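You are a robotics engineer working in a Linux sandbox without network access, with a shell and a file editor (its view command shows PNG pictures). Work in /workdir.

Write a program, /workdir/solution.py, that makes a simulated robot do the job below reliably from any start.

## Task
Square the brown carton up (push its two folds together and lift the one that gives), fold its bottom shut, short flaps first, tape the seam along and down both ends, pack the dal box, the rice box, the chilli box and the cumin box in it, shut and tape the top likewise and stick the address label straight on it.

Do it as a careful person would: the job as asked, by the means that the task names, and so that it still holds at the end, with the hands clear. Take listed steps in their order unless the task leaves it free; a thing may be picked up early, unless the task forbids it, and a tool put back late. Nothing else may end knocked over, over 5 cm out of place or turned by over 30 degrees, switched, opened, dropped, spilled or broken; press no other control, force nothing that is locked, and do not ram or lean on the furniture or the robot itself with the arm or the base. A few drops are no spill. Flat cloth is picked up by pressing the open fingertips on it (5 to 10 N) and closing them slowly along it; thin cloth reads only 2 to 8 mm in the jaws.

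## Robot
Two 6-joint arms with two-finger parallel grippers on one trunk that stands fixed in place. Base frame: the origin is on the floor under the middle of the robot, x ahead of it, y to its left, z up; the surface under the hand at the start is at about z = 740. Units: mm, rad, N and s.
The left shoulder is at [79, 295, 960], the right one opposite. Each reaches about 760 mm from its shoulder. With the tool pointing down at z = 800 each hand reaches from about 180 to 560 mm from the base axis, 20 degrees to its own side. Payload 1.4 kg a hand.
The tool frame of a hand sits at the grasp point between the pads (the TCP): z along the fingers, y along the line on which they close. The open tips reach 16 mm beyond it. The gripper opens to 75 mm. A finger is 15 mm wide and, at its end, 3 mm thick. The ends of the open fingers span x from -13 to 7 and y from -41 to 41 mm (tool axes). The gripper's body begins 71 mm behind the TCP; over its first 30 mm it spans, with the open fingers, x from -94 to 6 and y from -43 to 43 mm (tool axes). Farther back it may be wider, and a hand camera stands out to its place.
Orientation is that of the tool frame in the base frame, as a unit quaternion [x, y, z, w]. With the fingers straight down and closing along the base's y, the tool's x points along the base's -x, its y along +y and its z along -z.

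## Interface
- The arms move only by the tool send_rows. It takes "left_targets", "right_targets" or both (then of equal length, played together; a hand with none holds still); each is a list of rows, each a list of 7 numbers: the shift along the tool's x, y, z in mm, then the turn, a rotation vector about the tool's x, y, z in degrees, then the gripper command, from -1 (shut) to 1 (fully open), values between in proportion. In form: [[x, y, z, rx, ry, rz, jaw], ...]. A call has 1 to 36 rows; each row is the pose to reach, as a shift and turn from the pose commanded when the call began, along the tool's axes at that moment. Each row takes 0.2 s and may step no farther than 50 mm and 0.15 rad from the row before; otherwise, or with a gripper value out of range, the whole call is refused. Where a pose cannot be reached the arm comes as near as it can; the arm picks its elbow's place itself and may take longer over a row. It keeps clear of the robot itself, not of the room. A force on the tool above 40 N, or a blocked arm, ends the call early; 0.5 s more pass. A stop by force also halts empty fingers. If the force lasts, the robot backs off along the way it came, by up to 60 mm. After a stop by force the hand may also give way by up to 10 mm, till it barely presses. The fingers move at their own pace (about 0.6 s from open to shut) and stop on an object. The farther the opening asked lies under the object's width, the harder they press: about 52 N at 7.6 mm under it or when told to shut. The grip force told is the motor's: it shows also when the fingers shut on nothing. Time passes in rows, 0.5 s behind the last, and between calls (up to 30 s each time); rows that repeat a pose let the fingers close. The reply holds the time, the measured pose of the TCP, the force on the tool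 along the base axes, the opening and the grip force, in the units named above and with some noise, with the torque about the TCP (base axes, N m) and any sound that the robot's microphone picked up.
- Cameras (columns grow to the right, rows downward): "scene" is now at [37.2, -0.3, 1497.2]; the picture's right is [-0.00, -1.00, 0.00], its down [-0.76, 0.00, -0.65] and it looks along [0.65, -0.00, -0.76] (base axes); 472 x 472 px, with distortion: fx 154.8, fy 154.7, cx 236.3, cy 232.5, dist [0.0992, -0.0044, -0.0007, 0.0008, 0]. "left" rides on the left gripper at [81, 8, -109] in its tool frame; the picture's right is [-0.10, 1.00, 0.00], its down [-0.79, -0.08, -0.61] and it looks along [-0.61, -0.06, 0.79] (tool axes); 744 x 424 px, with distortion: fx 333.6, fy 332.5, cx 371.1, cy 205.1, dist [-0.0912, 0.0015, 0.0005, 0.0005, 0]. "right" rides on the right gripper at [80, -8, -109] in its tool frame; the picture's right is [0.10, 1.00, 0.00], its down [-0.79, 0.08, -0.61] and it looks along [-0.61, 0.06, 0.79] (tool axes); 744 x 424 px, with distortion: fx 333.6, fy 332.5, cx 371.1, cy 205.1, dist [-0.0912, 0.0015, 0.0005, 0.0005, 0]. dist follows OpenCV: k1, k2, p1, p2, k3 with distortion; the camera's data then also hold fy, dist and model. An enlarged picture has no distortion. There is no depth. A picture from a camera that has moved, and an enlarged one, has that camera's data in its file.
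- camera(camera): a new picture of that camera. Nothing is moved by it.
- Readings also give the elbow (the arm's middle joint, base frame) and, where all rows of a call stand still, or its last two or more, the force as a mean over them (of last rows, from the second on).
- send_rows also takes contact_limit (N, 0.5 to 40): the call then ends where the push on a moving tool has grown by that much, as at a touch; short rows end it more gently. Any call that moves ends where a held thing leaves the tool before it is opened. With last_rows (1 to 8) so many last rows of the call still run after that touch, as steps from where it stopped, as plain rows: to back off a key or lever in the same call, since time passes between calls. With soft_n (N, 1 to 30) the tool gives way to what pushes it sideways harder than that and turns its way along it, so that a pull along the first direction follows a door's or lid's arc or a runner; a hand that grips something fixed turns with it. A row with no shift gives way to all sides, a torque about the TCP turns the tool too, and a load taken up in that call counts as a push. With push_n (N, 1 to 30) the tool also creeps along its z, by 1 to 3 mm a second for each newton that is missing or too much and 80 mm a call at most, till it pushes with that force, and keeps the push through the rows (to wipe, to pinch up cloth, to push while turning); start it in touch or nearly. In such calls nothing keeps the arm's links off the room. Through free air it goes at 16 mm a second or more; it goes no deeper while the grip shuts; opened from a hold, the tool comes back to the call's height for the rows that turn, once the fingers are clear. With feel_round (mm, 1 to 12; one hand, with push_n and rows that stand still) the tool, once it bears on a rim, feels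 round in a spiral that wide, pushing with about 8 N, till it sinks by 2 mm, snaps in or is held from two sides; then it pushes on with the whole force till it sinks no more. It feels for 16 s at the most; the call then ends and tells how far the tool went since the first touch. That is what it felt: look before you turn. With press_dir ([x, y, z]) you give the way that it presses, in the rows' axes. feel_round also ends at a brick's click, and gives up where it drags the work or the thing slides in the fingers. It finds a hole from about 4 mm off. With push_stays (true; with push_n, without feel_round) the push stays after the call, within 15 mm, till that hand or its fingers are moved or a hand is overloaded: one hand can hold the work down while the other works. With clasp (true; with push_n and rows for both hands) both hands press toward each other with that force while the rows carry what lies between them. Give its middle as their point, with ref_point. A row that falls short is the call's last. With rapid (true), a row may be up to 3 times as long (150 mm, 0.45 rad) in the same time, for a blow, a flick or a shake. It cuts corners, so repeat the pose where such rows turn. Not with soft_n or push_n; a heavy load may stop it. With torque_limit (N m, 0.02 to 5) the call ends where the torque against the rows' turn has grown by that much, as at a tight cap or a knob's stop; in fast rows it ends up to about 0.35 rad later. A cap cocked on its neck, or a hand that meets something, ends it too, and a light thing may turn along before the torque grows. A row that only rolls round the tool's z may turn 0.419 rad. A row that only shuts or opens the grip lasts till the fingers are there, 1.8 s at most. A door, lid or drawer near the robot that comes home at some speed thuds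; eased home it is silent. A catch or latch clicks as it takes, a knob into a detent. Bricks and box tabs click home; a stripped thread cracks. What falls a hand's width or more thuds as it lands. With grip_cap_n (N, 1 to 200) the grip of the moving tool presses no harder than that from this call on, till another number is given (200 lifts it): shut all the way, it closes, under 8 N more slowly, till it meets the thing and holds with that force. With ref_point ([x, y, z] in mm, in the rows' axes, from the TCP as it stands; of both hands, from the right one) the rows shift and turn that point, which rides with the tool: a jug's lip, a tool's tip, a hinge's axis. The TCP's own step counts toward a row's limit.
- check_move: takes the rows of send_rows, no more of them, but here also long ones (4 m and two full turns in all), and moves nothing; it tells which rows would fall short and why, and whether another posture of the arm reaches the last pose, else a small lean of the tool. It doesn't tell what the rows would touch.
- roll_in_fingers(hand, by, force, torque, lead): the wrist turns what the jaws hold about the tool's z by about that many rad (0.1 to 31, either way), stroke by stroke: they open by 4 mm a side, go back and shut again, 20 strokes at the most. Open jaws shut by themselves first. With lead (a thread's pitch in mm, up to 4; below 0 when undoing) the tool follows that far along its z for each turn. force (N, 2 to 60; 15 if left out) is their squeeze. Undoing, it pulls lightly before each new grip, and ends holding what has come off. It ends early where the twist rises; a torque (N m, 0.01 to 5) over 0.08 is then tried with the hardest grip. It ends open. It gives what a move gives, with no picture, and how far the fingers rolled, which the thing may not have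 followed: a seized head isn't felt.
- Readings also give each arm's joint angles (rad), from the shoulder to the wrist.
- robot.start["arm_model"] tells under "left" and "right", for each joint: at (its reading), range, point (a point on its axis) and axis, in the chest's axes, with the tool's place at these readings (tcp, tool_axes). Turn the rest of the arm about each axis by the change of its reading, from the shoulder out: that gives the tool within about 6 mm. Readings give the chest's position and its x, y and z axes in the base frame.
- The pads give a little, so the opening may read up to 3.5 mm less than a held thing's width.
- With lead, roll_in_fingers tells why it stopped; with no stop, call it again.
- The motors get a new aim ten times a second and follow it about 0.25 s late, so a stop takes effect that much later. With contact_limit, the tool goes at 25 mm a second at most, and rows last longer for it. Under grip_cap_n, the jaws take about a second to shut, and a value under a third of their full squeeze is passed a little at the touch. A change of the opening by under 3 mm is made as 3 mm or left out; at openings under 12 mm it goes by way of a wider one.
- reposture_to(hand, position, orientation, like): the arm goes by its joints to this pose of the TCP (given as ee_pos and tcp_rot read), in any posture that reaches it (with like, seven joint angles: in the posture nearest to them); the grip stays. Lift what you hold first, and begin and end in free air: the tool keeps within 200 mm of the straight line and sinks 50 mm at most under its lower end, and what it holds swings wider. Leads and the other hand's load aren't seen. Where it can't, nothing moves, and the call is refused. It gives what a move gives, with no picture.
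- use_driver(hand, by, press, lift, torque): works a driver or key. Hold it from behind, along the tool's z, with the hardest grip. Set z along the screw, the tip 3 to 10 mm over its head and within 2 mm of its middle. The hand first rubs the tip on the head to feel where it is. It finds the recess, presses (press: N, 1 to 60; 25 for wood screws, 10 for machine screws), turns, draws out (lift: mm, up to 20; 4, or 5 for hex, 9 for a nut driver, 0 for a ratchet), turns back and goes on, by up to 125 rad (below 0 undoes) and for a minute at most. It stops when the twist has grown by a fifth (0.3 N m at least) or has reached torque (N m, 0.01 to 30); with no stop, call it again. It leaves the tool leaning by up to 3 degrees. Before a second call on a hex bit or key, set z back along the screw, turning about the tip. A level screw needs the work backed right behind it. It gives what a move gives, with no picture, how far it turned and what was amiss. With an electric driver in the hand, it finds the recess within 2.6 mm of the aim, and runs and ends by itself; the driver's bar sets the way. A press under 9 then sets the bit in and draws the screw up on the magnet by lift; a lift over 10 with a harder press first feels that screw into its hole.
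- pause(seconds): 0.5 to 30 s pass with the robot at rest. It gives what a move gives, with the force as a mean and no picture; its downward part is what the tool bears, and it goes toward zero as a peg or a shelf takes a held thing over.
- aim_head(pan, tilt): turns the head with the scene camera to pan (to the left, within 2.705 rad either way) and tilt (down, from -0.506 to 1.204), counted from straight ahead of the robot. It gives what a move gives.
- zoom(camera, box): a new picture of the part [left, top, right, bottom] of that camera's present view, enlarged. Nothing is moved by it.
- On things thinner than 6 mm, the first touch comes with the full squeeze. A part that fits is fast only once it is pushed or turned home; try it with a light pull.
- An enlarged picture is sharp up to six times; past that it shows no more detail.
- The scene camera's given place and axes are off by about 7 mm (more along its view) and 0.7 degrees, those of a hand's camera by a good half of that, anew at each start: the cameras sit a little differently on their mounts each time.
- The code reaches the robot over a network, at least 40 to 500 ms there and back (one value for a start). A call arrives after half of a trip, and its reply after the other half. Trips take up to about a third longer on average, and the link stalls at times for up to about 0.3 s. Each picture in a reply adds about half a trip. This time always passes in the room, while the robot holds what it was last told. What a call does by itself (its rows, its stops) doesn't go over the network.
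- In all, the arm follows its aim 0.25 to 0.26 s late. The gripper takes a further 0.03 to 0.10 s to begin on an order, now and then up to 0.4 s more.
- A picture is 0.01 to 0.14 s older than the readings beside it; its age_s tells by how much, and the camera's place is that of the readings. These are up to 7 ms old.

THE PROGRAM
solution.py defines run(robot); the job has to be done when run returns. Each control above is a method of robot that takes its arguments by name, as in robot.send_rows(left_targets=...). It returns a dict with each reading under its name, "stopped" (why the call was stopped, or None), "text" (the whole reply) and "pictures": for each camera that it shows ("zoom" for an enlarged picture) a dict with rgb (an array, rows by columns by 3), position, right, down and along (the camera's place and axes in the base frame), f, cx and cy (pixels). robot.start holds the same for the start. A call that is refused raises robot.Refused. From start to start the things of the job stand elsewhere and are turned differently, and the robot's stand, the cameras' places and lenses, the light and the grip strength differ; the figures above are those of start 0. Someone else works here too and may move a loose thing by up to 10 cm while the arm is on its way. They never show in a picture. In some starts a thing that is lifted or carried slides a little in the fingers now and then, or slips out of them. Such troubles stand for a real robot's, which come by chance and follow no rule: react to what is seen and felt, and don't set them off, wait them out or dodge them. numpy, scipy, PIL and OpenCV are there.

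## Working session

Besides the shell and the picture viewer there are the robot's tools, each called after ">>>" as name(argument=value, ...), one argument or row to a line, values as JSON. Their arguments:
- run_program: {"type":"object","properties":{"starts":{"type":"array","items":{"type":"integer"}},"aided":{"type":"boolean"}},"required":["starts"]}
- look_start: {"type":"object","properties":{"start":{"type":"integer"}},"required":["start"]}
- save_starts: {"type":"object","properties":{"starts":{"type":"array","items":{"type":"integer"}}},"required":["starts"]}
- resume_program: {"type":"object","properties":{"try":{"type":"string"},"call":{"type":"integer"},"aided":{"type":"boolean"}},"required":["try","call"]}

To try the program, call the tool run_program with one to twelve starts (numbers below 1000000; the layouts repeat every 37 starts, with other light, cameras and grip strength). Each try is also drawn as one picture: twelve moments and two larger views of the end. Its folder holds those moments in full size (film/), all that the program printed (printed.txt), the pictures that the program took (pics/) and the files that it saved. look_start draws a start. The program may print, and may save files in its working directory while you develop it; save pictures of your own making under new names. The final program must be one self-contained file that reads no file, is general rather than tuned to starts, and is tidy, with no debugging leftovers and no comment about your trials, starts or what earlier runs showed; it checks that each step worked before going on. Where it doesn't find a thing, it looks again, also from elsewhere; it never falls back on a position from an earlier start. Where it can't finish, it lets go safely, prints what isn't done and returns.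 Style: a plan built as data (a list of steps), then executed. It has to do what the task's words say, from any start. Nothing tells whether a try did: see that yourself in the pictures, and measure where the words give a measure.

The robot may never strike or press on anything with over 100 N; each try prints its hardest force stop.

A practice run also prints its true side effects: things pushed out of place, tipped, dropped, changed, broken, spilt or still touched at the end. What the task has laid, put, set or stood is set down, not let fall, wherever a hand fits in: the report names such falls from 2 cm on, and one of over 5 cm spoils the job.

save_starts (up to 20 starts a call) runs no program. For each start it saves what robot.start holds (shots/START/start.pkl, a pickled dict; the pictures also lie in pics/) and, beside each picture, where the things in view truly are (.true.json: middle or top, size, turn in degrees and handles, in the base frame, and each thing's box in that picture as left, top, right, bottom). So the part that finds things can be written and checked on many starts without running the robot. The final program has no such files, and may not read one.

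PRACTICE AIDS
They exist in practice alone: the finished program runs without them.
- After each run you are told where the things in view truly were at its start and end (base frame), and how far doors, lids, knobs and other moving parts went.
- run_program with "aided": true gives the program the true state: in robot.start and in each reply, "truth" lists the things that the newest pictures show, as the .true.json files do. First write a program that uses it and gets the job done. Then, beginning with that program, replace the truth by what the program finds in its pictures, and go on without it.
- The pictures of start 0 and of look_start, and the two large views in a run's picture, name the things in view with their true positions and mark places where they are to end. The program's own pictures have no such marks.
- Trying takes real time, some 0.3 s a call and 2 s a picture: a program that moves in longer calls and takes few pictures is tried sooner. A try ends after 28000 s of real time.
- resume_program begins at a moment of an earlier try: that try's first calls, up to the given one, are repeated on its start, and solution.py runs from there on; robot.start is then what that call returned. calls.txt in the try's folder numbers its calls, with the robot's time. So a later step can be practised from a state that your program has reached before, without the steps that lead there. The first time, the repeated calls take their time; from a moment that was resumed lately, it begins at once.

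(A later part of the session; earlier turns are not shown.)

```bash
cd /workdir && cat src/e_job.py
```

```text
# ---------------------------------------------------------------- the steps

TAPE_DOWN = {'bottom': 48, 'top': 80}  # at the top, the strip on an end meets the one from the bottom


class Roller:
    """Leads the roller of the held gun to places (s, t, z) of the carton, whatever the soft arm lags or misreads."""

    def __init__(self, rig, c, face):
        self.rig, self.c, self.face = rig, c, face
        self.lag, self.error = np.zeros(3), -ROLLER_SAG * Z

    def at(self, where, push=np.zeros(3)):
        return rolling(self.c, self.face, *(where + self.lag - self.error), push @ [self.c.e, self.c.f, Z])

    def fly(self, *stops):
        self.rig.move(*map(self.at, stops), step=30, hold=1)

    def roll(self, *where, along=0, across=0, down=0):
        """Goes there, pushing one way. Returns by how much it has missed the place."""
        push = np.array([along, across, -down])
        self.lag = self.lag * (push == 0)
        for attempt in range(3):
            self.rig.move(self.at(where, push), step=7, hold=1)
            p, R = self.rig.pose('right')
            roller = p + R @ ROLLER[self.face]
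            miss = np.array([*self.c.local(roller), roller[2]]) + self.error - where
            if np.abs(miss[push == 0]).max() < 4.5 or attempt == 2:
                return miss
            self.lag = self.lag - np.clip(miss, -15, 15) * (push == 0)

    def feel(self, axis, *where, **push):
        """Touches a face of the carton, which shows where the roller truly is along that axis."""
        for attempt in range(3):
            miss = self.roll(*where, **push)[axis]
            self.error[axis] -= np.clip(miss, -30, 30)
            if abs(miss) < 7:
                break


class Job:
    def __init__(self, robot):
        self.rig = Rig(robot)
        self.eyes = Eyes(self.rig)
        self.boxes = {}
        self.carton = self.joints = self.spot = self.flat_spot = self.bridge = None
        self.gun = self.gun_home = self.gun_park = self.label = None

    def look(self, shape):
        found = self.eyes.carton(self.carton, shape)
        self.carton, self.joints = found.place, found.joints
        return self.carton

    # -- making room

    def survey(self):
        rig, eyes = self.rig, self.eyes
        rig.move({h: eased(h, rig.pose(h)[0] + 40 * Z, rig.pose(h)[1]) for h in HANDS})
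        rig.rest()
        eyes.calibrate()
        self.look('lying')
        self.gun = self.gun_home = eyes.gun(None)
        self.label = eyes.label(None)
        self.boxes = {name: eyes.box(name, None)[0] for name in BOXES}
        self.choose_spots()

    def choose_spots(self):
        """Where the carton is squared up and worked on, and where the gun lies meanwhile."""
        edges, fixed = self.eyes.edges, self.eyes.fixed
        spots = [Place(60 + r * cos(a), r * sin(a), 87 + a) for a in range(-10, 21, 2) for r in range(340, 431, 10)]
        self.spot = spot = min(spots, key=lambda c: (
            5 * edges.lack(c, POINT, 125) + 5 * fixed.lack(c, POINT, 195) + edges.lack(c.moved(440), POINT, 20) / 2
            + 2 * abs(c.yaw - 94) + abs(np.hypot(c.x - 60, c.y) - 390) / 2))
        flats = [spot.moved(25 + s, t, turn) for s in range(-40, 101, 20) for t in range(-40, 41, 10) for turn in (-15, -10, -5, 0)]
        gun = Room(covered(self.gun, GUN_SHAPE))
        self.flat_spot = flat = min(flats, key=lambda c: (
            5 * edges.lack(c, patch(-300, 130, 0, 0), 90) + 5 * fixed.lack(c, FLAT_SHAPE, 25) + gun.lack(c, PRISING_ZONE, 10) / 2
            + c.distance(spot.moved(25)) / 2 + abs(c.yaw - spot.yaw)))
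        work = Room(covered(spot, WORK_ZONE))
        parks = [Place(x, y, bearing([x - 60, y + 300]) + a)
                 for x in range(300, 521, 20) for y in range(-600, -299, 20) for a in (-100, -90, -80, -72, 72, 80, 90, 100)]
        self.gun_park = min(parks, key=lambda g: (
            5 * edges.lack(g, GUN_SHAPE, 5) + 5 * fixed.lack(g, GUN_SHAPE, 25) + work.lack(g, GUN_SHAPE, 0)
            + abs(np.hypot(g.x - 60, g.y + 300) - 360) / 3))

    def clear_boxes(self):
        sweep = [covered(self.carton.toward(self.flat_spot, k), FLAT_SHAPE) for k in (0, 0.5, 1)]
        zone = Room(np.any(sweep + [covered(self.spot, WORK_ZONE), covered(self.flat_spot, PRISING_ZONE)], 0))
        for name in sorted(BOXES, key=lambda n: zone.lack(self.boxes[n], POINT, 500)):
            for attempt in range(4):
                if not zone.lack(self.boxes[name], box_shape(name), 0):
                    break
                try:
                    self.move_box(name, self.free_place(name, zone))
                    break
                except Slipped:
                    self.lost(name)
                    self.find_box(name)

    def free_place(self, name, zone):
        shape = box_shape(name)
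        others = Room(np.any([self.eyes.edges.free < 0] + [covered(p, box_shape(n)) for n, p in self.boxes.items() if n != name], 0))
        places = [Place(x, y, yaw) for x in range(240, 741, 20) for y in range(100, 681, 20) for yaw in (0, 45, 90, 135)]
        cost = lambda p: (9 * self.eyes.fixed.lack(p, shape, 40) + 9 * others.lack(p, shape, 28) + 9 * zone.lack(p, shape, 12)
                          + max(0, abs(np.hypot(p.x - 60, p.y - 300) - 370) - 100) / 2
                          + 4 * max(0, np.hypot(p.x - 60, p.y - 300) - 590) + p.distance(self.boxes[name]) / 20)
        handy = lambda p, grips: min(awkward(p, Box(name, *BOXES[name]), grip) for grip in grips)
        return min(sorted(places, key=cost)[:120], key=lambda p: cost(p) + 3 * handy(p, CARRYING_GRIPS) + min(handy(p, packing_grips(name)), 40))

    # -- the boxes

    def topple(self, hand, start, end):
        """Pushes a thing that has landed on end over, with a fingertip."""
        self.rig.swing(nudging(hand, start + 130 * Z), nudging(hand, start + 40 * Z))
        self.rig.move(nudging(hand, start), nudging(hand, end), step=9, hold=2)
        self.rig.move(nudging(hand, end + 130 * Z))
        self.rig.rest(hand)

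    def lost(self, name):
        self.eyes.fallen.add(name)
        self.free_hand('left')

    def find_box(self, name):
        for attempt in range(3):
            at, box = self.eyes.box(name, self.boxes[name])
            self.boxes[name] = at
            if box.height < box.length:
                return at, box
            way = np.sign(self.eyes.edges.lack(at.moved(-90), POINT, 200) - self.eyes.edges.lack(at.moved(90), POINT, 200) + 0.1)
            self.topple('left', at.at(-65 * way, 0, TABLE + box.height - 12), at.at(35 * way, 0, TABLE + box.height - 12))
        raise Trouble('could not lay the %s box down' % name)

    def take_box(self, name, grips, handicap):
        """Takes the box by the handiest of the grips. Returns the box as it lies and that grip."""
        rig = self.rig
        for attempt in range(5):
            at, box = self.find_box(name)
            grip = min(grips, key=lambda g: awkward(at, box, g) + handicap(box, g))
            rig.swing(on_box(at, box, grip, 130, 75), on_box(at, box, grip, 15, back=45), hold=3)
            seen, near = self.eyes.box_below(name, at)
            if seen and seen.distance(at) < 35 and abs(seen.yaw - at.yaw) < 20 and near.height < near.length:
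                self.boxes[name] = seen
                rig.move(on_box(seen, near, grip, back=45), on_box(seen, near, grip), step=15, hold=2)
                rig.jaws('left', 0, hold=5, grip_cap_n=SQUEEZE[name])
                if BOXES[name][1] - 8 < rig.gap('left') < 70:
                    return near, grip
                rig.jaws('left', 75)
                rig.move(on_box(seen, near, grip, back=45))
            rig.move(on_box(at, box, grip, 130))
            rig.rest('left')
        raise Trouble('could not take the %s box' % name)

    def set_box(self, box, grip, to):
        rig = self.rig
        rig.swing(on_box(to, box, grip, 100), on_box(to, box, grip, 25))
        rig.move(on_box(to, box, grip), step=10, hold=1)
        rig.jaws('left', 75)
        rig.move(on_box(to, box, grip, back=45), on_box(to, box, grip, 130))
        self.boxes[box.name] = to
        rig.rest('left')

    def move_box(self, name, to):
        way = lambda box, grip: min((awkward(p, box, grip), p) for p in (to, to.moved(turn=180)))
        box, grip = self.take_box(name, CARRYING_GRIPS, lambda box, grip: way(box, grip)[0])
        self.rig.move(on_box(self.boxes[name], box, grip, 100), step=25)
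        self.set_box(box, grip, way(box, grip)[1])

    def pack(self, name):
        """Brings the box where it can be gripped for its slot, puts it in and sees that it is there."""
        grips, moves = packing_grips(name), 0
        for attempt in range(7):
            c = self.centre('open', FACE['top'] - 35)
            at, box = self.find_box(name)
            try:
                if moves < 2 and min(awkward(at, box, g) for g in grips) > 14:
                    self.move_box(name, self.free_place(name, Room(covered(c, patch(-240, 240, -190, 190)))))
                    moves += 1
                    continue
                packed = self.put_in(*self.take_box(name, grips, lambda box, grip: 0))
            except Slipped:
                self.lost(name)
                packed = self.eyes.packed(name, c)
            self.rig.rest('left')
            if packed:
                del self.boxes[name]
                return
        raise Trouble('the %s box is not in the carton' % name)

    def put_in(self, box, grip):
        """The hand is wider than the box, so it goes down between the flaps before it goes aside to the box's row.

        Tells whether the box went in; if it meets something at every place tried, it is set back on the table."""
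        rig, at = self.rig, self.boxes[box.name]
        rig.move(*[on_box(at, box, grip, lift) for lift in (60, 160, 255)], step=25)
        c, width = self.look('open'), rig.gap('left')
        over = lambda *how: over_slot(c, box, *how)
        rig.swing(over(250, 0.3, 0.65), over(200, 0.3, 0.65), hold=1)
        rig.move(over(160, 0.3, 0.65), over(110, 0.6, 0.95), step=15)
        for across, along in ((0.68, 1), (0.4, 0.9), (1, 1), (0.68, 1.15)):
            rig.move(over(95, across, along), over(42, across, along), step=12, hold=2)
            grep(self, 'half')
            if rig.pose('left')[0][2] < rig.aim['left'].p[2] + 13:
                break
            rig.move(over(95, across, along), step=15)
        else:
            rig.move(over(160, 0.3, 0.65), over(250, 0.3, 0.65), step=20)
            rig.swing(on_box(at, box, grip, 255))
            self.set_box(box, grip, at)
            return False
        rig.move(over(25), over(0), step=8, hold=2)
        grep(self, 'in')
        rig.jaws('left', min(75, width + 11))
        rig.move(over(40), over(70), over(130, 0.5, 0.75), over(200, 0.3, 0.65), step=20)
        return True

    # -- the gun

    def find_gun(self):
        """A gun that has landed on its edge is pushed over, so that its hub comes up."""
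        for attempt in range(4):
            self.gun = gun = self.eyes.gun(self.gun)
            if not self.eyes.gun_edge:
                return gun
            self.topple('right', *(gun.at(110, t * self.eyes.gun_edge, 828) for t in (-62, 35)))
        raise Trouble('could not lay the tape gun flat')

    def take_gun(self, taping):
        rig, eyes = self.rig, self.eyes
        over = lambda lift, *how, **more: on_gun(self.gun, taping, lift + eyes.gun_rise, *how, **more)
        for attempt in range(3):
            rig.swing(over(170, gap=70), over(120), hold=3)
            self.gun = eyes.gun_below(self.gun, 12) or self.gun
            rig.move(over(70), step=25, hold=3)
            seen = eyes.gun_below(self.gun, 4)
            if seen:
                self.gun = seen
                rig.move(over(45), over(0), step=15, hold=2)
                rig.jaws('right', 0, grip_cap_n=200)
                if 15 < rig.gap('right') < 32:
                    rig.move(over(40, True), step=15)
                    return
                rig.jaws('right', 70)
            rig.move(over(130))
            rig.rest('right')
            self.find_gun()
        raise Trouble('could not take the tape gun')

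    def lay_gun(self, place, taping):
        rig = self.rig
        try:
            rig.swing(on_gun(place, taping, 100, True), on_gun(place, taping, 30, True))
            rig.move(on_gun(place, taping, 0, True), on_gun(place, taping), step=10, hold=1)
        except Slipped:
            pass
        self.gun = place
        self.free_hand('right')

    def free_hand(self, hand):
        rig = self.rig
        rig.jaws(hand, 70)
        p, R = rig.pose(hand)
        rig.move({hand: eased(hand, p + max(30, (990 if self.carton.distance(Place(*p)) < 150 else 900) - p[2]) * Z, R)})
        rig.rest(hand)

    def bring_gun(self, place):
        """Has the gun lie at the place, by way of its parking place if one grip can't do it."""
        for attempt in range(5):
            gun = self.find_gun()
            if gun.distance(place) < 25 and abs(wrap(gun.yaw - place.yaw)) < 8:
                return
            taping, to = max(((taping, to) for to in (place, self.gun_park) for taping in (False, True)),
                             key=lambda way: min(margin(on_gun(gun, way[0])), margin(on_gun(way[1], way[0])), 2))
            try:
                self.take_gun(taping)
                self.rig.move(on_gun(self.gun, taping, 100, True), step=25)
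            except Slipped:
                self.free_hand('right')
                continue
            self.lay_gun(to, taping)
        raise Trouble('could not put the tape gun in its place')

    def park_gun(self):
        self.bring_gun(self.gun_park)

    def return_gun(self):
        self.bring_gun(self.gun_home)

    # -- squaring up

    def place_flat(self):
        """Drags the flat carton with a fingertip on each end."""
        rig, to = self.rig, self.flat_spot
        if Room(covered(self.find_gun(), GUN_SHAPE)).lack(to, PRISING_ZONE, 0):
            self.park_gun()
        on = lambda c, z, force=0: {**pressing('left', c.at(60, 0, z), force), **pressing('right', c.at(-230, 0, z), force)}
        for attempt in range(3):
            c = self.look('lying')
            if c.distance(to) < 18 and abs(c.yaw - to.yaw) < 4:
                return
            rig.swing(on(c, 880), on(c, 775))
            rig.move(on(c, 753), on(c, 753, 6), step=8, hold=1)
            rig.move(*[on(c.toward(to, k), 753, 6) for k in (0.25, 0.5, 0.75, 1)], step=12, hold=2)
            rig.move(on(to, 765), on(to, 880), step=25)
            self.carton = to
            rig.rest()

    def prise(self, higher, hardest):
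        """Pushes the folds together and lifts the right one. Tells whether it gave."""
        rig, c = self.rig, self.carton
        level = lambda z: prising(c, 0, dict.fromkeys(HANDS, z), out=17)
        span = lambda: np.linalg.norm(rig.tip('left') - rig.tip('right'))
        rig.swing(level(880), level(770))
< truncated lines 315-442 >
... + 70, -20), spreading(c, z + 100, -20, 110), step=25)
        rig.rest()

    def fold_short(self, side):
        """At the bottom the flaps are overbent and stay. At the top the boxes are in the way of that, so a hand keeps them down."""
        rig, z = self.rig, FACE[side]
        most, t = (160, 0) if side == 'bottom' else (105, -20)
        on = lambda *how, **more: on_short_flaps(self.carton, *how, t=t, **more)
        fold = lambda first, last: rig.move(*[on(z, a, force=min(a / 5, 4)) for a in range(first, last + 1, 5)], step=15, hold=1)
        off = lambda *hands: rig.move(*[on(z, a, 10, hands=hands) for a in range(most - 10, 39, -10)], on(z + 20, 20, 70, hands=hands), step=20)
        for attempt in range(4):
            self.look('stand') if side == 'bottom' else self.centre('open', z - 40)
            rig.swing(on(z + 30, 0, 70), on(z, 0, 25))
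            fold(0, 40)
            grep(self, 'span %.0f' % np.linalg.norm(rig.tip('left') - rig.tip('right')))
            if np.linalg.norm(rig.tip('left') - rig.tip('right')) < 215:
                break
            rig.move(on(z, 0, 25), on(z + 30, 0, 70), step=20)
            self.spread_long(z, 20 + 8 * attempt)
        else:
            raise Trouble('the short flaps did not fold')
        fold(45, most)
        rig.pause(12)
        grep(self, 'short')
        if side == 'bottom':
            off(*HANDS)
            rig.rest()
        else:
            off('right')
            self.lay_bridge(z)
            off('left')

    def lay_bridge(self, z):
        """The right hand takes its short flap down again and slides on, over the one that the left hand holds."""
        rig, c = self.rig, self.carton
        rig.swing(bridging(c, z, 80, back=230), bridging(c, z, 80, back=110), bridging(c, z, 75, back=65))
        rig.move(bridging(c, z, 14, 2.5, 65), bridging(c, z, 20, 2.5), step=8, hold=2)
        grep(self, 'slid')
        self.bridge = c = c.moved(np.clip(BRIDGE_TIP - c.local(rig.tip('right'))[0], 0, 15))
        rig.move(bridging(c, z, 20, 2.5), bridging(c, z, -5, 8), bridging(c, z, -8, 22), step=8, hold=1)
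        grep(self, 'bridge', True)

    def fold_over_bridge(self, z):
        """Folds the near long flap till it keeps the short ones down, and draws the bridge out. Tells whether the flap gave way."""
        rig, c = self.rig, self.carton
        near = lambda *how, s=0: on_near_flap(c.moved(40 + s), z, *how)
        push = lambda angle: np.interp(angle, [0, 12], [0, 9])

        def fold(first, last):
            rig.move(*[{**near(a, 70, push(a)), **bridging(self.bridge, z, -8, 22, brace=push(a) / 3)}
                       for a in range(first, last + 1, 5)], step=12, hold=2)
            grep(self, 'near %d' % last)
            return c.local(rig.tip('left'))[1]

        rig.swing(near(0, 125, 0, 50, s=40), near(0, 64, 0, 12))
        if fold(0, 10) + 16 > fold(15, 45):
            rig.move(near(0, 64, 0, 12), near(0, 125, 0, 50, s=40), step=20)
            rig.move(*[bridging(self.bridge, z, lift, 0, back) for lift, back in ((5, 0), (20, 65), (75, 90), (80, 230))], step=15)
            rig.rest()
            return False
        fold(50, 55)
        rig.move(*[{**near(53, 70, 6), **bridging(self.bridge, z, lift, force, back)} for lift, force, back in
                   ((-4, 8, 0), (4, 5, 55), (8, 3, 105), (15, 0, 145), (80, 0, 230))], step=12)
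        grep(self, 'drawn')
        return True

    def fold_long(self, side):
        """Creases the near long flap, while the right hand backs the carton up, and then shuts both."""
        rig, z = self.rig, FACE[side]
        if side == 'top':
            for attempt in range(3):
                if self.fold_over_bridge(z):
                    break
                self.fold_short(side)
            else:
                raise Trouble('the short flaps bar the long one')
        else:
            c = self.look('bottom ajar')
            rig.swing(on_near_flap(c.moved(80), z, 0, 125, off=50), on_near_flap(c, z, 0, 64, off=12))
        c = self.reach_behind(z)
        rig.move(*[{**on_near_flap(c, z, a, *crease(a)), **on_far_flap(c, z, 0, 43, backing(a))}
                   for a in range(55 * (side == 'top'), 96, 5)], step=12, hold=15)
        grep(self, 'long')
        rig.move(*[on_near_flap(c, z, a, lever, off=off) for a, lever, off in ((80, 56, 5), (45, 56, 12), (0, 20, 20))], step=20)
        self.shut_long(z)

    def reach_behind(self, z):
        """The right fingers go behind the far long flap."""
        far = lambda s, lever, off: on_far_flap(self.carton.moved(s), z, 0, lever, off=off)
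        self.rig.swing(far(-160, 85, 25), far(-120, 45, 25))
        self.rig.move(far(-60, 45, 24), far(-10, 45, 22), far(0, 45, 8), step=25, hold=1)
        return self.carton

    def shut_long(self, z):
        """The right hand folds the far long flap, while the left backs the carton up and then holds both flaps down."""
        rig, c = self.rig, self.carton
        rig.move(on_near_flap(c, z, 0, -16, off=15), step=20)
        rig.move(*[{**on_near_flap(c, z, 0, -16, backing(a)), **on_far_flap(c, z, a, *crease(a))} for a in range(0, 96, 5)], step=12, hold=15)
        grep(self, 'far')
        rig.move(on_near_flap(c, z, 0, -10, off=25), on_near_flap(c.moved(60), z, 0, 80, off=50))
        self.press_flaps(z, 1)
        rig.move(on_far_flap(c, z, 90, 56, off=10), on_far_flap(c.moved(-120), z, 80, 56, off=50))
        rig.rest('right')
        grep(self, 'shut', True)

    def press_flaps(self, z, ajar):
        """The left fingers come down on both long flaps and stay there. A near flap that is ajar would push them aside."""
        rig, c = self.rig, self.carton
        down = ((50, 0, -12, 0), (40, 3, -9, 2.5), (20, 5, 0, 2.5), (0, 8, 4, 1), (0, 14, 0, 0), (0, 22, 0, 0))
        for attempt in range(3):
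            rig.swing(holding(c, z + 120, 0, s=110, t=-12 * ajar), holding(c, z + 72, 0, t=-12 * ajar))
            rig.move(*[holding(c, z + lift, force, t=t * ajar, away=away * ajar) for lift, force, t, away in down], step=8, hold=1)
            grep(self, 'held')
            miss = self.carton.local(rig.tip('left'))[1]
            if abs(miss) < 20 and -14 < rig.tip('left')[2] - z < 24:
                return
            rig.move(holding(c, z, 0, t=miss), holding(c, z + 72, 0, t=miss), step=12)
            c = c.moved(t=-miss / 3)
        raise Trouble('the long flaps are not down')

    # -- taping

    def hold_down(self, side, loose=False):
        """Has the carton on its spot with the left hand on its long flaps, which are loose till the first tape is on."""
        rig, z = self.rig, FACE[side]
        c = self.centre(side, z - 35)
        if loose:
            rig.swing(on_near_flap(c.moved(80), z, 0, 125, off=50), on_near_flap(c, z, 0, 20, off=25))
            self.reach_behind(z)
            self.shut_long(z)
        else:
            self.press_flaps(z, 0)

    def let_go(self, side):
        self.rig.move(holding(self.carton, FACE[side] + 10, 0), holding(self.carton, FACE[side] + 80, 0, s=130), step=20)
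        self.rig.rest('left')

    def tape(self, side, up_to):
        """Tapes the right end and the seam from there up to that point, which the left hand holds down till it is seen."""
        self.look(side)
        for attempt in range(5):
            if self.carton.distance(self.spot) > 45 or abs(self.carton.yaw - self.spot.yaw) > 10:
                self.let_go(side)
                self.hold_down(side, up_to == 0)
            self.park_gun()
            try:
                self.take_gun(True)
                self.roll_tape(side)
                self.lay_gun(self.gun_park, True)
            except Slipped:
                self.free_hand('right')
            bare = self.eyes.bare_seam(self.look(side), side)
            grep(self, 'bare %s' % bare[[0, -1]] if np.any(bare < up_to) else 'taped')
            if not np.any(bare < up_to) and self.eyes.taped_end(self.carton, side) >= TAPE_DOWN[side]:
                self.let_go(side)
                self.park_gun()
                return
        raise Trouble('the tape did not stick')

    def roll_tape(self, side):
        """Feels where the roller is, and rolls it the way that it pays the tape out, which depends on how the gun lay."""
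        rig, top = self.rig, FACE[side]
        gun = Roller(rig, self.look(side), self.eyes.gun_face)
        end, near, crest = -END - ROLLER_RADIUS, -HALF - ROLLER_SIDE, top + ROLLER_RADIUS
        hold = lambda *force: rig.move(holding(gun.c, top, *force))
        rig.move({**on_gun(self.gun, True, 190, True), **holding(gun.c, top, 22)}, step=30)
        rig.swing(gun.at((-230, 0, top + 70)))
        gun.fly((-45, 0, top + 70), (-45, 0, crest + 15))
        gun.feel(2, -45, 0, crest, down=2.5)
        grep(self, 'touch')
        gun.fly((-45, 0, top + 45), (-25, near - 40, top + 45))
        gun.fly((-25, near - 35, top - 30))
        gun.roll(-25, near - 20, top - 30)
        gun.error[1] -= np.clip(gun.roll(-25, near, top - 30, across=2.5)[1], -25, 25)
        grep(self, 'side')
        gun.fly((-25, near - 25, top - 28), (-25, near - 25, top + 50), (-80, -30, top + 50), (end - 35, 0, top + 45))
        gun.fly((end - 30, 0, top - 30))
        hold(22, 2)
        gun.feel(0, end, 0, top - 30, along=4.5)
        grep(self, 'feel')

        def along_wall(first, last):
            """The tape is heard as it comes off the roll; if it isn't, the roller runs beside the seam."""
            for aside in (13, -26, 13):
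                rig.heard = ''
                gun.roll(end, 0, first, along=7)
                grep(self, 'wall')
                gun.roll(end, 0, last, along=7)
                grep(self, 'wall')
                if 'rip' in rig.heard:
                    break
                gun.error[1] += aside
                gun.fly((end - 20, 0, last), (end - 20, 0, first))

        def land(s):
            """Sets the roller on the seam, and again farther in if it has gone down past the edge."""
            for attempt in range(3):
                gun.roll(s, 0, crest + 14)
                if gun.roll(s, 0, crest, down=3.5)[2] > -12:
                    break
                gun.fly((end - 15, 0, top - 10), (end - 15, 0, crest + 25))
                gun.error[0] -= 8
            gun.roll(s, 0, crest, down=7.5)
            grep(self, 'top')

        if gun.face > 0:
            along_wall(top - 58, top - 4)
            gun.roll(end - 3, 0, crest + 16)
            hold(16)
            land(-118)
            gun.roll(14, 0, crest, down=7.5)
            grep(self, 'mid')
            gun.fly((10, 0, top + 25), (0, 0, top + 110))
        else:
            gun.fly((end - 20, 0, top - 30), (end - 20, 0, top + 45), (14, 0, top + 45))
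            land(14)
            gun.roll(-118, 0, crest, down=7.5)
            grep(self, 'mid')
            gun.fly((-118, 0, top + 30), (end - 22, 0, top + 30))
            gun.roll(end - 15, 0, top - 8)
            along_wall(top - 8, top - 60)
            gun.fly((end - 15, 0, top - 55), (end - 90, 0, top - 20))
        gun.fly((-230, 0, top + 70))

    # -- the label

    def take_label(self, to):
        """Takes the label by its end and brings it over its place. Returns where the hand has to think that place is."""
        rig, top, aim = self.rig, FACE['top'], to
        self.label = label = self.eyes.label(self.label)
        rig.swing(on_label(label, -110, 880, 30), on_label(label, -85, 822), hold=1)
        rig.move(on_label(label, -35, 812), step=12, hold=1)
        rig.jaws('right', 0)
        rig.move(on_label(label, -50, 830), on_label(label, -70, 890), step=8)
        rig.move(on_label(label, -80, top + 110))
        rig.swing(on_label(aim, -27, top + 105, dip=32))
        for attempt in range(4):
            rig.move(on_label(aim, -27, top + 105, dip=32), on_label(aim, -27, top + 40, dip=32), step=10, hold=2)
            seen = self.eyes.held_label(to)
            grep(self, 'label %s' % (seen and np.r_[to.local(seen.at()), seen.yaw - to.yaw].round(1)))
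            if seen is None:
                return None
            aside, turn = to.local(seen.at())[1], seen.yaw - to.yaw
            if abs(aside) < 5 and abs(turn) < 2 or attempt == 3:
                return aim
            rig.move(on_label(aim, -27, top + 105, dip=32), step=15)
            aim = aim.moved(0, -np.clip(aside, -25, 25), -np.clip(turn, -12, 12))

    def stick_label(self):
        """Lays the label on the near flap, pins it with a fingertip while the fingers come off it, and presses it all over."""
        rig, top = self.rig, FACE['top']
        to = self.centre('top', top - 35).moved(t=-42)
        for attempt in range(3):
            try:
                aim = self.take_label(to)
                if aim:
                    break
            except Slipped:
                pass
            self.free_hand('right')
        else:
            raise Trouble('could not take the label')
        rig.move(on_label(aim, -27, top + 4, dip=32), step=8, hold=2)
        rig.swing(pressing('left', to.at(60, 0, top + 70)), pressing('left', to.at(25, 0, top + 15)))
        rig.move(pressing('left', to.at(25, 0, top), 5), step=8, hold=2)
        rig.jaws('right', 12)
        rig.move(on_label(aim, -70, top + 10, dip=32), step=8)
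        rig.move(on_label(aim, -130, top + 90, dip=32))
        rig.rest('right')
        for s in (40, 14, -14, -40):
            rig.move(*[pressing('left', to.at(s, t, top + z), force) for t in (-22, 22) for z, force in ((12, 0), (0, 6), (0, 6), (12, 0))], step=20)
        rig.move(pressing('left', to.at(60, 0, top + 70)))
        rig.rest('left')
        c = self.look('top')
        stuck = self.eyes.stuck_label(c)
        grep(self, 'stuck %s %s' % (stuck and c.local(stuck.at()).round(), stuck and round(stuck.yaw - c.yaw, 1)))
        if not stuck or abs(stuck.yaw - c.yaw) > 6:
            raise Trouble('the label does not lie straight on the top')


# ---------------------------------------------------------------- the plan

def shut(side):
    return [('fold the short flaps of the ' + side, Job.fold_short, side),
            ('fold the long flaps of the ' + side, Job.fold_long, side),
            ('tape one end and half the seam of the ' + side, Job.tape, side, 0),
            ('turn the carton round', Job.turn_round, side),
            ('hold the flaps of the %s down' % side, Job.hold_down, side),
            ('tape the other end and half of the ' + side, Job.tape, side, 20)]


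PLAN = [('find the things', Job.survey),
        ('make room', Job.clear_boxes),
        ('square the carton up', Job.square_up),
        ('lay the tape gun ready', Job.park_gun),
        ('stand the carton bottom up', Job.stand_up),
        *shut('bottom'),
        ('turn the carton over', Job.flip),
        *[('pack the %s box' % name, Job.pack, name) for name in BOXES],
        *shut('top'),
        ('stick the label on', Job.stick_label),
        ('put the tape gun back', Job.return_gun)]
```

```bash
cd /workdir && cat src/b_rig.py src/c_eyes.py; cat /tmp/a.py
```

```text
# ---------------------------------------------------------------- moving

REST = {h: Goal(np.array([270.0, 560 * s, 1040]), tool(heading(50 * s, 50))) for h, s in SIDE.items()}


class Rig:
    """Both arms, moved through goals in the base frame."""

    def __init__(self, robot):
        self.robot = robot
        self.state = robot.start
        self.aim = {h: Goal(*self.pose(h), min(75, self.gap(h) + 0.5)) for h in HANDS}
        self.heard = ''

    def pose(self, hand):
        return np.array(self.state[hand + '_ee_pos']), Rotation.from_quat(self.state[hand + '_tcp_rot']).as_matrix()

    def tip(self, hand):
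        p, R = self.pose(hand)
        return p + R @ FINGERTIP

    def gap(self, hand):
        return self.state[hand + '_finger_gap']

    def call(self, name, **arguments):
        self.state = {**self.state, **getattr(self.robot, name)(**arguments)}
        self.heard += ''.join(line for line in self.state['text'].splitlines() if line.startswith('heard'))
        return self.state

    def pause(self, seconds):
        self.call('pause', seconds=seconds)

    def move(self, *stops, step=45, turn=8, hold=0, **options):
        """Goes in straight lines through the stops, each a dict of goals by hand."""
        now = {h: self.aim[h] for h in HANDS if any(h in stop for stop in stops)}
        rows = []
        for stop in stops:
            stop = {h: stop.get(h, now[h]) for h in now}
            stop = {h: g if g.gap is not None else g._replace(gap=now[h].gap) for h, g in stop.items()}
            spin = {h: Rotation.from_matrix(now[h].R.T @ stop[h].R).as_rotvec() for h in now}
            n = max(max(np.linalg.norm(stop[h].p - now[h].p) / step, np.degrees(np.linalg.norm(spin[h])) / turn) for h in now)
            n = max(1, int(np.ceil(n - 1e-6)))
            for k in np.arange(1, n + 1) / n:
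                rows.append({h: Goal(now[h].p + k * (stop[h].p - now[h].p),
                                     now[h].R @ Rotation.from_rotvec(k * spin[h]).as_matrix(), stop[h].gap) for h in now})
            now = stop
        rows += rows[-1:] * hold
        for first in range(0, len(rows), 36):
            self.send(rows[first:first + 36], options)

    def send(self, rows, options):
        targets = {}
        for h in rows[0]:
            p, R, _ = self.aim[h]
            targets[h + '_targets'] = [[*map(float, R.T @ (row[h].p - p)),
                                        *map(float, Rotation.from_matrix(R.T @ row[h].R).as_rotvec(degrees=True)),
                                        float(np.clip(row[h].gap / 37.5 - 1, -1, 1))] for row in rows]
        reply = self.call('send_rows', **targets, **options)
        self.aim.update(rows[-1])
        for h in HANDS:
            fell_short = re.search(r'%s hand out of reach[^(]*\b%d \(' % (h, len(rows)), reply['text'])
            if reply['stopped'] or fell_short or h in rows[0] and 'now the measured' in reply['text']:
                self.aim[h] = Goal(*self.pose(h), self.aim[h].gap)
        if reply['stopped']:
            raise (Slipped if 'left the tool' in reply['stopped'] else Trouble)('a move ended early: ' + reply['stopped'])

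    def arc(self, goals):
        """Stops that lead to the goals by turning the joints evenly."""
        ends = {h: (solve(h, *self.aim[h][:2])[0], solve(h, *g[:2])[0]) for h, g in goals.items()}
        n = 1 + int(max(np.abs(b - a).max() for a, b in ends.values()) / 7)
        return [{h: Goal(*chain(h, a + (b - a) * k / n)[:2], goals[h].gap) for h, (a, b) in ends.items()}
                for k in range(1, n + 1)]

    def swing(self, goals, *stops, **options):
        self.move(*self.arc(goals), *stops, **options)

    def shifted(self, by, hands=HANDS, gap=None):
        """Goals that lie by that much from where the hands are now."""
        return {h: Goal(self.pose(h)[0] + by, self.pose(h)[1], gap) for h in hands}

    def jaws(self, hand, gap, hold=3, **options):
        self.move({hand: self.aim[hand]._replace(gap=gap)}, hold=hold, **options)

    def rest(self, *hands):
        """Takes the hands out of the way. There, in free air, a lost aim shows and is set right."""
        self.swing({h: REST[h] for h in hands or HANDS}, hold=1)
        for h in hands or HANDS:
            (p, R), wanted = self.pose(h), Rotation.from_matrix(REST[h].R)
            if np.linalg.norm(p - REST[h].p) > 6 or np.degrees((wanted.inv() * Rotation.from_matrix(R)).magnitude()) > 2.5:
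                self.call('reposture_to', hand=h, position=list(REST[h].p), orientation=list(wanted.as_quat()))




# ---------------------------------------------------------------- finding the things

ANY_YAW = (0, 45, 90, 135)


def carton_in(view, shape, yaw):
    blobs = view.blobs(view.mask('brown'), 10, 10)[:2]
    found = best(view.match(blob, model, (yaw, yaw + 30, yaw - 30)) for blob in blobs for model in CARTON[shape])
    return found if shape == 'lying' else turned_to(found, yaw)


def box_in(view, name, spread, fallen):
    """The box as it stands. One that has fallen may also lie on its side or stand on its end."""
    length, width, height = BOXES[name]
    sizes = [(length, width, height)] + [(length, height, width), (height, width, length)] * fallen
    for blob, size in product(view.blobs(view.mask(BOX_COLOURS[name]), 14), sizes):
        m = view.match(hull(blob), cuboid(size, TABLE + size[2], spread), ANY_YAW)
        yield m._replace(score=m.score - 0.03 * (size != sizes[0]), joints=Box(name, *size))


def handles_in(view, model):
    return [view.match(blob, model, ANY_YAW) for blob in view.blobs(view.mask('red'), 4)]


def guns_in(view):
    """Handles with a roll of tape ahead. The joint of each is how far the gun is turned about its handle."""
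    for m in handles_in(view, handle(HANDLE_TOP, 1, (115, 15))):
        for end in (m.place.moved(turn=turn).moved(-m.joints[1] / 2) for turn in (0, 180) if m.score > 0.45):
            if share(view, 'orange', end, (140, 260), (-80, 80), 780).mean() < 0.07:
                continue
            if share(view, 'red', end, (182, 212), (-42, -12), 797).mean() > 0.6:
                yield m._replace(place=end.moved(HANDLE_GRIP[1]), joints=0)
                continue
            grip = view.draw(m.model.parts(m.place, *m.joints))
            for blob in (b for b in view.blobs(view.mask('orange') | view.mask('red'), 30) if (b & grip).any()):
                fit = best(view.match(blob, GUN[roll], [end.yaw])._replace(joints=roll) for roll in (180, 90, -90))
                yield m._replace(place=end.moved(HANDLE_GRIP[-1]), joints=180) if fit.joints == 180 else fit


def labels_in(view, top):
    return [view.match(hull(blob), cuboid((114, 76, 1), top, 1), ANY_YAW) for blob in view.blobs(view.mask('white'), 7)]


def turned_to(match, yaw):
    """The match, turned by half a turn if that brings it nearer to the yaw."""
    return match._replace(place=match.place._replace(yaw=yaw + wrap(match.place.yaw - yaw, 180))) if match.score else match


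def share(view, colour, place, s, t, z):
    """For each s along the place, how much of the stretch t across it has that colour."""
    points = place.points(np.stack(np.meshgrid(np.arange(*s, 2), np.arange(*t, 2), [z], indexing='ij'), -1)[:, :, 0])
    return view.sample(view.mask(colour), points).mean(1)


class Eyes:
    def __init__(self, rig):
        self.rig = rig
        self.fix, self.grey, self.wide, self.edges, self.fixed = np.zeros(6), None, None, None, None
        self.gun_face, self.gun_edge, self.gun_rise = 1, 0, 0
        self.fallen = set()

    def view(self, hand):
        return View(self.rig.call('camera', camera=hand)['pictures'][hand])

    def turn_head(self, pan=0, tilt=0.95):
        self.rig.call('aim_head', pan=pan, tilt=tilt)
        self.wide = self.rig.call('camera', camera='scene')['pictures']['scene']

    def zoom(self, point, half):
        """An enlarged view of the scene camera, that many mm to each side of the point."""
        lens = Lens(self.wide, self.fix)
        ray = (lens.project(point) - lens.centre) / lens.f
        size = np.array(self.wide['rgb'].shape[1::-1])
        middle = np.clip(lens.centre + lens.f * ray * (1 + self.wide['dist'][0] * (ray @ ray)), 10, size - 10)
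        reach = half * lens.f * (1 + 0.8 * (ray @ ray)) / np.linalg.norm(point - lens.position)
        box = [int(edge) for edge in (*np.maximum(middle - reach, 0), *np.minimum(middle + reach, size))]
        return View(self.rig.call('zoom', camera='scene', box=box)['pictures']['zoom'], self.fix, self.grey)

    def searches(self, z, hand):
        """Sets of views of the whole table: straight ahead, with the head turned, and from a hand above it."""
        over_table = lambda: [self.zoom(np.array([500, y, z]), 340) for y in (-430, 0, 430)]
        yield over_table()
        for pan in (0.7, -0.7):
            self.turn_head(pan)
            views = over_table()
            self.turn_head()
            yield views
        views = []
        for x, y in ((330, 520), (420, 300), (420, 80)) if hand else ():
            self.rig.swing({hand: eased(hand, np.array([x, y * SIDE[hand], 1090]), tool(-Z, -X))}, hold=2)
            views.append(self.view(hand))
        if hand:
            self.rig.rest(hand)
        yield views

    def find(self, what, finder, guess, middle, half, least, hand=None):
        """Looks where the thing was, and then everywhere. A thing found elsewhere gets a closer look."""
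        on_table = lambda view: best(m for m in finder(view) if m.score > least and not self.edges.lack(m.place, POINT, -25))
        closer = lambda place: on_table(self.zoom(place.at(*middle), half))
        found = closer(guess) if guess else NO_MATCH
        if found.score and found.place.distance(guess) < 60:
            return found
        if not found.score:
            found = next(filter(lambda m: m.score, (best(map(on_table, views)) for views in self.searches(middle[2], hand))), None)
        if found is None:
            raise Trouble('cannot find the ' + what)
        return next(m for m in (closer(found.place), found) if m.score)

    def map_table(self):
        view = View(self.wide, self.fix)
        top, fixed, grey = table_map(view)
        self.edges, self.fixed, self.grey = Room(~top), Room(fixed), view.grey + grey

    def calibrate(self):
        """Finds how the scene camera sits on the head: the flat carton has to lie in one place however the head is turned."""
        self.turn_head()
        self.map_table()
        for attempt in range(3):
            c, sights = self.carton(None, 'lying').place, []
            for pan, tilt in ((1.1, 1.2), (0, 0.55), (-1.1, 1.2), (0, 0.95)):
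                self.turn_head(pan, tilt)
                view = self.zoom(c.at(-85, 0, TABLE), 290)
                sights.append((view.picture, carton_in(view, 'lying', c.yaw)))
            sights = [(picture, m) for picture, m in sights if m.score > 0.85 and m.place.distance(c) < 45]
            if len(sights) == 4:
                break

        def miss(x, tolerance):
            parts = lying(Place(*x[6:9]), 2)
            rims = [robust(Lens(picture, x[:6]).outside(m.outline, parts) + x[9], tolerance) / 3 for picture, m in sights]
            return np.concatenate([*rims, x[:6] / [0.4, 0.4, 0.4, 4, 4, 6], x[9:] / 2])

        x = np.r_[self.fix, c, 0]
        for tolerance in (20, 5, 1.5):
            x = least_squares(miss, x, args=(tolerance,)).x
        self.fix = x[:6]
        self.map_table()

    def carton(self, guess, shape):
        yaw = guess.yaw if guess else 85
        middle, half = ((-65, 0, 780), 320) if shape == 'lying' else ((0, 0, 860), 260)
        return self.find('carton', lambda view: [carton_in(view, shape, yaw)], guess, middle, half, 0.8)

    def box(self, name, guess):
        """The place of the box, and its size as it lies."""
        found = self.find(name + ' box', lambda view: box_in(view, name, 1, name in self.fallen), guess, (0, 0, 775), 170, 0.7, 'left')
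        return found.place, found.joints

    def box_below(self, name, guess):
        """The same as the left hand sees it from just above, or no place."""
        matches = box_in(self.view('left'), name, 4, name in self.fallen)
        found = best(m for m in matches if m.score > 0.55 and m.place.distance(guess) < 130)
        return turned_to(found, guess.yaw).place, found.joints

    def packed(self, name, c):
        """Looks into the carton with the left hand."""
        length, width, height = BOXES[name]
        self.rig.swing(peering(c.at(*SLOTS[name][:2], 1085)), hold=2)
        seen = share(self.view('left'), BOX_COLOURS[name], c, (-END, END), (-HALF, HALF), TABLE + height + 8).mean()
        return seen * 4 * END * HALF > length * width / 10

    def gun(self, guess):
        """The place at which the handle is gripped, headed toward the roll."""
        found = self.find('tape gun', guns_in, guess, (40, 0, 775), 280, 0.62, 'right')
        self.gun_face, self.gun_edge, self.gun_rise = 1 if found.joints == 0 else -1, round(sin(found.joints)), 0
        return found.place

    def gun_below(self, guess, spread):
        """The gun as the right hand sees it from above, or None. Its handle may rest on something."""
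        model = handle(HANDLE_TOP + self.gun_rise, spread, HANDLE_LENGTH[self.gun_face])
        found = best(m for m in handles_in(self.view('right'), model) if m.score > 0.7 and m.place.distance(guess) < 160)
        if found.score:
            rise = found.joints[0] - HANDLE_TOP
            self.gun_rise = rise * (rise > 20)
            return turned_to(found, guess.yaw).place.moved(HANDLE_GRIP[self.gun_face] - found.joints[1] / 2)

    def label(self, guess):
        found = self.find('label', lambda view: labels_in(view, LABEL_TOP), guess, (0, 0, LABEL_TOP), 150, 0.8, 'right')
        return turned_to(found, bearing(found.place.at() - arm_base('right'))).place

    def bare_seam(self, c, side):
        """The positions along the seam that no tape covers."""
        cover = share(self.zoom(c.at(z=FACE[side]), 170), 'orange', c, (-110, 111), (-5, 6), FACE[side])
        return np.arange(-110, 111, 2)[cover < 0.7]

    def taped_end(self, c, side):
        """How far the tape reaches down the right end without a break, as the right hand sees it."""
        z = FACE[side] - 10
        self.rig.swing(facing_end(c, z, 70), facing_end(c, z), hold=2)
        view = self.view('right')
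        record(self.rig, 'end', (tuple(c), side))
        self.rig.move(facing_end(c, z, 70))
        self.rig.rest('right')
        wall = c.points(np.array([[(-END, t, z + dz) for t in range(-60, 61, 2)] for dz in range(40, -130, -2)]))
        taped = view.sample(view.mask('orange'), wall).sum(1) > 12
        log('   end', 2 * max((len(list(rows)) for covered, rows in groupby(taped) if covered), default=0))
        return 2 * max((len(list(rows)) for covered, rows in groupby(taped) if covered), default=0)

    def held_label(self, place):
        """Where the label will come to lie, to judge by its free edge, which rests on the carton. None if there is none."""
        view = self.zoom(place.at(z=FACE['top']), 150)
        record(self.rig, 'held label', tuple(place))
        grid = np.stack(np.meshgrid(np.arange(-20, 115), np.arange(-75, 76), [FACE['top'] + 1], indexing='ij'), -1)[:, :, 0]
        white = cv2.morphologyEx(np.uint8(view.sample(view.mask('white'), place.points(grid)) > 0.5), cv2.MORPH_OPEN, np.ones((2, 2)))
        points = grid[white > 0][:, :2]
        if len(points) > 800:
            near, far = (points[np.argmax(points @ [1, way])] for way in (-0.5, 0.5))
            edge = np.array([points[points[:, 1] == t].max(0) for t in range(near[1] + 5, far[1] - 4) if t in points[:, 1]])
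            if len(edge) > 40:
                return place.moved(*(near + far) / 2, np.degrees(np.arctan(np.polyfit(edge[:, 1], edge[:, 0], 1)[0]))).moved(-57)

    def stuck_label(self, c):
        view = self.zoom(c.at(z=FACE['top']), 190)
        return turned_to(best(m for m in labels_in(view, FACE['top'] + 2) if m.score > 0.7 and m.place.distance(c) < 80), c.yaw).place
exec(open('dev/cal.py').read())
L=looks('086_start17'); k=[i for i,l in enumerate(L) if l['name']=='held label']
l=L[k[1]]; to=Place(*l['info']); E=Eyes(None); E.zoom=lambda *a: View(l['pic'],l['fix'],l['grey']); record=lambda *a:0
s=E.held_label(to); print(to.local(s.at()), s.yaw-to.yaw)
```

```bash
cd /workdir && sed -n 313,445p src/e_job.py
```

```text
        span = lambda: np.linalg.norm(rig.tip('left') - rig.tip('right'))
        rig.swing(level(880), level(770))
        rig.move(level(736), step=12, hold=2)
        floor = {h: rig.tip(h)[2] for h in HANDS}
        floor['right'] += higher
        at = lambda angle: prising(c, angle, floor, np.interp(angle, [9, 15, 32, 42, 60, 90], [hardest, hardest - 3, 13, 6, 2, 1]))
        rig.move(prising(c, 2, floor, 0, 15), prising(c, 2, floor, 3), prising(c, 2, floor, 10), step=6, hold=1)
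        flat = span()
        rig.move(*map(at, range(2, 33, 3)), step=12, hold=2)
        grep(self, 'p32 %.0f' % (flat - span()))
        if span() > flat - 9 and self.joints[0] < 12:
            rig.move(*map(at, range(29, 4, -6)), prising(c, 5, floor), prising(c, 5, floor, 0, 30), level(880), step=15)
            return False
        rig.move(*map(at, range(35, 102, 3)), hold=1)
        return True

    def overbend(self):
        """Takes the walls well past the upright, so that they spring back to it."""
        rig, c = self.rig, self.carton
        rig.move({'left': touch('left', c.at(170, 0, 770), leaning(c, -50))}, {'left': touch('left', c.at(260, 0, 900), leaning(c, -40))})
        rig.move(*[overbending(c, a, force=np.interp(a, [101, 120], [0, 4])) for a in range(104, 135, 3)], hold=10)
        grep(self, 'bent')
        rig.move(*[overbending(c, a, 190) for a in range(135, 80, -5)], overbending(c, 80, 230))

    def square_up(self):
        for higher, hardest in ((0, 20), (-2, 24), (2, 24), (0, 28), (-4, 24), (4, 24)):
            self.place_flat()
            if self.prise(higher, hardest):
                self.overbend()
            self.rig.rest()
            self.look('lying')
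            grep(self, 'raised %.0f' % self.joints[0])
            if self.joints[0] > 68:
                return
        raise Trouble('the folds did not give')

    # -- moving the carton

    def slide(self, z, line, to):
        """Takes the carton between two fingertips and slides it to another place. Standing on its flaps, it is lifted a little."""
        rig, c = self.rig, self.carton
        packed, lift, turn = len(BOXES) - len(self.boxes), 12 * (z > 860), to.yaw - c.yaw
        force, way = 4 + 1.1 * packed, to.at() - c.at()
        friction = dict(twist=0.6 * packed * np.clip(turn / 8, -1, 1), drag=0.55 * packed * way / max(np.linalg.norm(way), 25))
        on = lambda place, *how, **more: squeezing(place, line + place.yaw - c.yaw, *how, **more)
        tips = lambda: np.array([*(rig.tip('left') + rig.tip('right'))[:2] / 2, bearing(rig.tip('left') - rig.tip('right'))])
        rig.move(on(c, z, 0, 25))
        rig.move(on(c, z), on(c, z, force), step=8, hold=1)
        wanted, aim = tips() + to - np.array(c), to
        rig.move(*[on(c.toward(to, k), z + lift, force, **friction) for k in np.linspace(0, 1, 3 + int(abs(turn) / 7))], step=15, hold=2)
        for attempt in range(3):
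            lag = wrap(wanted - tips())
            grep(self, 'lag %s' % lag.round())
            if np.all(np.abs(lag) < [6, 6, 2]):
                break
            aim = Place(*(to + np.clip(aim + lag - to, -25, 25)))
            rig.move(on(aim, z + lift, force, **friction), step=10, hold=2)
        rig.move(on(to, z, force), on(to, z), on(to, z, 0, 25), step=10)
        self.carton = to
        return line + turn

    def centre(self, shape, z):
        """Brings the carton back to its spot if it has strayed."""
        c, aim = self.look(shape), self.spot
        for attempt in range(2):
            if c.distance(self.spot) < 25 and abs(c.yaw - self.spot.yaw) < 6:
                break
            self.rig.swing(squeezing(c, c.yaw, z + 70, out=70))
            line = self.slide(z, c.yaw, aim)
            self.rig.move(squeezing(aim, line, z + 70, out=70))
            self.rig.rest()
            c = self.look(shape)
            aim = aim.moved(turn=np.clip(aim.yaw - c.yaw, -12, 12))
        return c

    def turn_round(self, side):
        rig, z = self.rig, FACE[side] - 35
        line = self.look(side).yaw
        rig.swing(squeezing(self.carton, line, z + 60, out=70))
        for yaw, normal in ((135, 0), (225, 90), (180 + self.spot.yaw, 180)):
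            c = self.look(side)
            rig.move(*[squeezing(c, a, z, out=30) for a in np.linspace(line, c.yaw - normal, 10)])
            line = self.slide(z, c.yaw - normal, self.spot._replace(yaw=yaw))
        self.carton = self.spot
        rig.move(squeezing(self.carton, line, z + 60, out=70))
        rig.rest()

    def roll_over(self, force, heights, first, last):
        """Takes the carton between both hands, rolls it about its long axis and sets it down on its spot."""
        rig, c, spot = self.rig, self.carton, self.spot
        low, high, end = heights
        hold = lambda *how, **more: clasping(*how, loose=last < 150, **more)
        rig.swing(hold(c, low + 70, first, out=60))
        rig.move(hold(c, low, first, out=25))
        rig.move(hold(c, low, first), hold(c, low, first, force), step=8, hold=1)
        grep(self, 'clasped')
        rig.move(hold(spot, high, first, force), step=10, hold=1)
        rig.move(*[hold(spot, high, a, force) for a in range(first, last + 1, 5)], hold=1)
        grep(self, 'rolled')
        rig.move(hold(spot, end - 5, last, force, weight=0), step=8, hold=1)
        grep(self, 'down')
        rig.move(hold(spot, end, last), hold(spot, end, last, out=25), step=8)
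        rig.move(hold(spot, end + 90, last - 25, out=70))
        self.carton = spot
        rig.rest()

    def stand_up(self):
        self.centre('lying', 829)
        self.roll_over(8, (829, 920, 877), 25, 115)
        for attempt in range(3):
            c = self.look('stand')
            grep(self, 'shear %.0f' % self.joints[4])
            if abs(self.joints[4]) < 11 and c.distance(self.spot) < 25 and abs(c.yaw - self.spot.yaw) < 9:
                return
            self.roll_over(8, (877, 890, 877), 115, 115)

    def flip(self):
        self.centre('bottom', 855)
        self.roll_over(10, (855, 908, 814), 8, 188)

    # -- the flaps

    def spread_long(self, z, angle):
        """Bends the long flaps outward; they bar the way of the short ones if they lean in."""
        rig, c = self.rig, self.carton
        rig.swing(spreading(c, z + 100, -20, 110), spreading(c, z + 70, -20))
        rig.move(spreading(c, z, -20), step=15)
        rig.move(*[spreading(c, z, a, force=4) for a in (0, angle / 2, angle)], step=10, hold=10)
        grep(self, 'spread')
        rig.move(spreading(c, z, -10), spreading(c, z + 70, -20), spreading(c, z + 100, -20, 110), step=25)
        rig.rest()

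    def fold_short(self, side):
```

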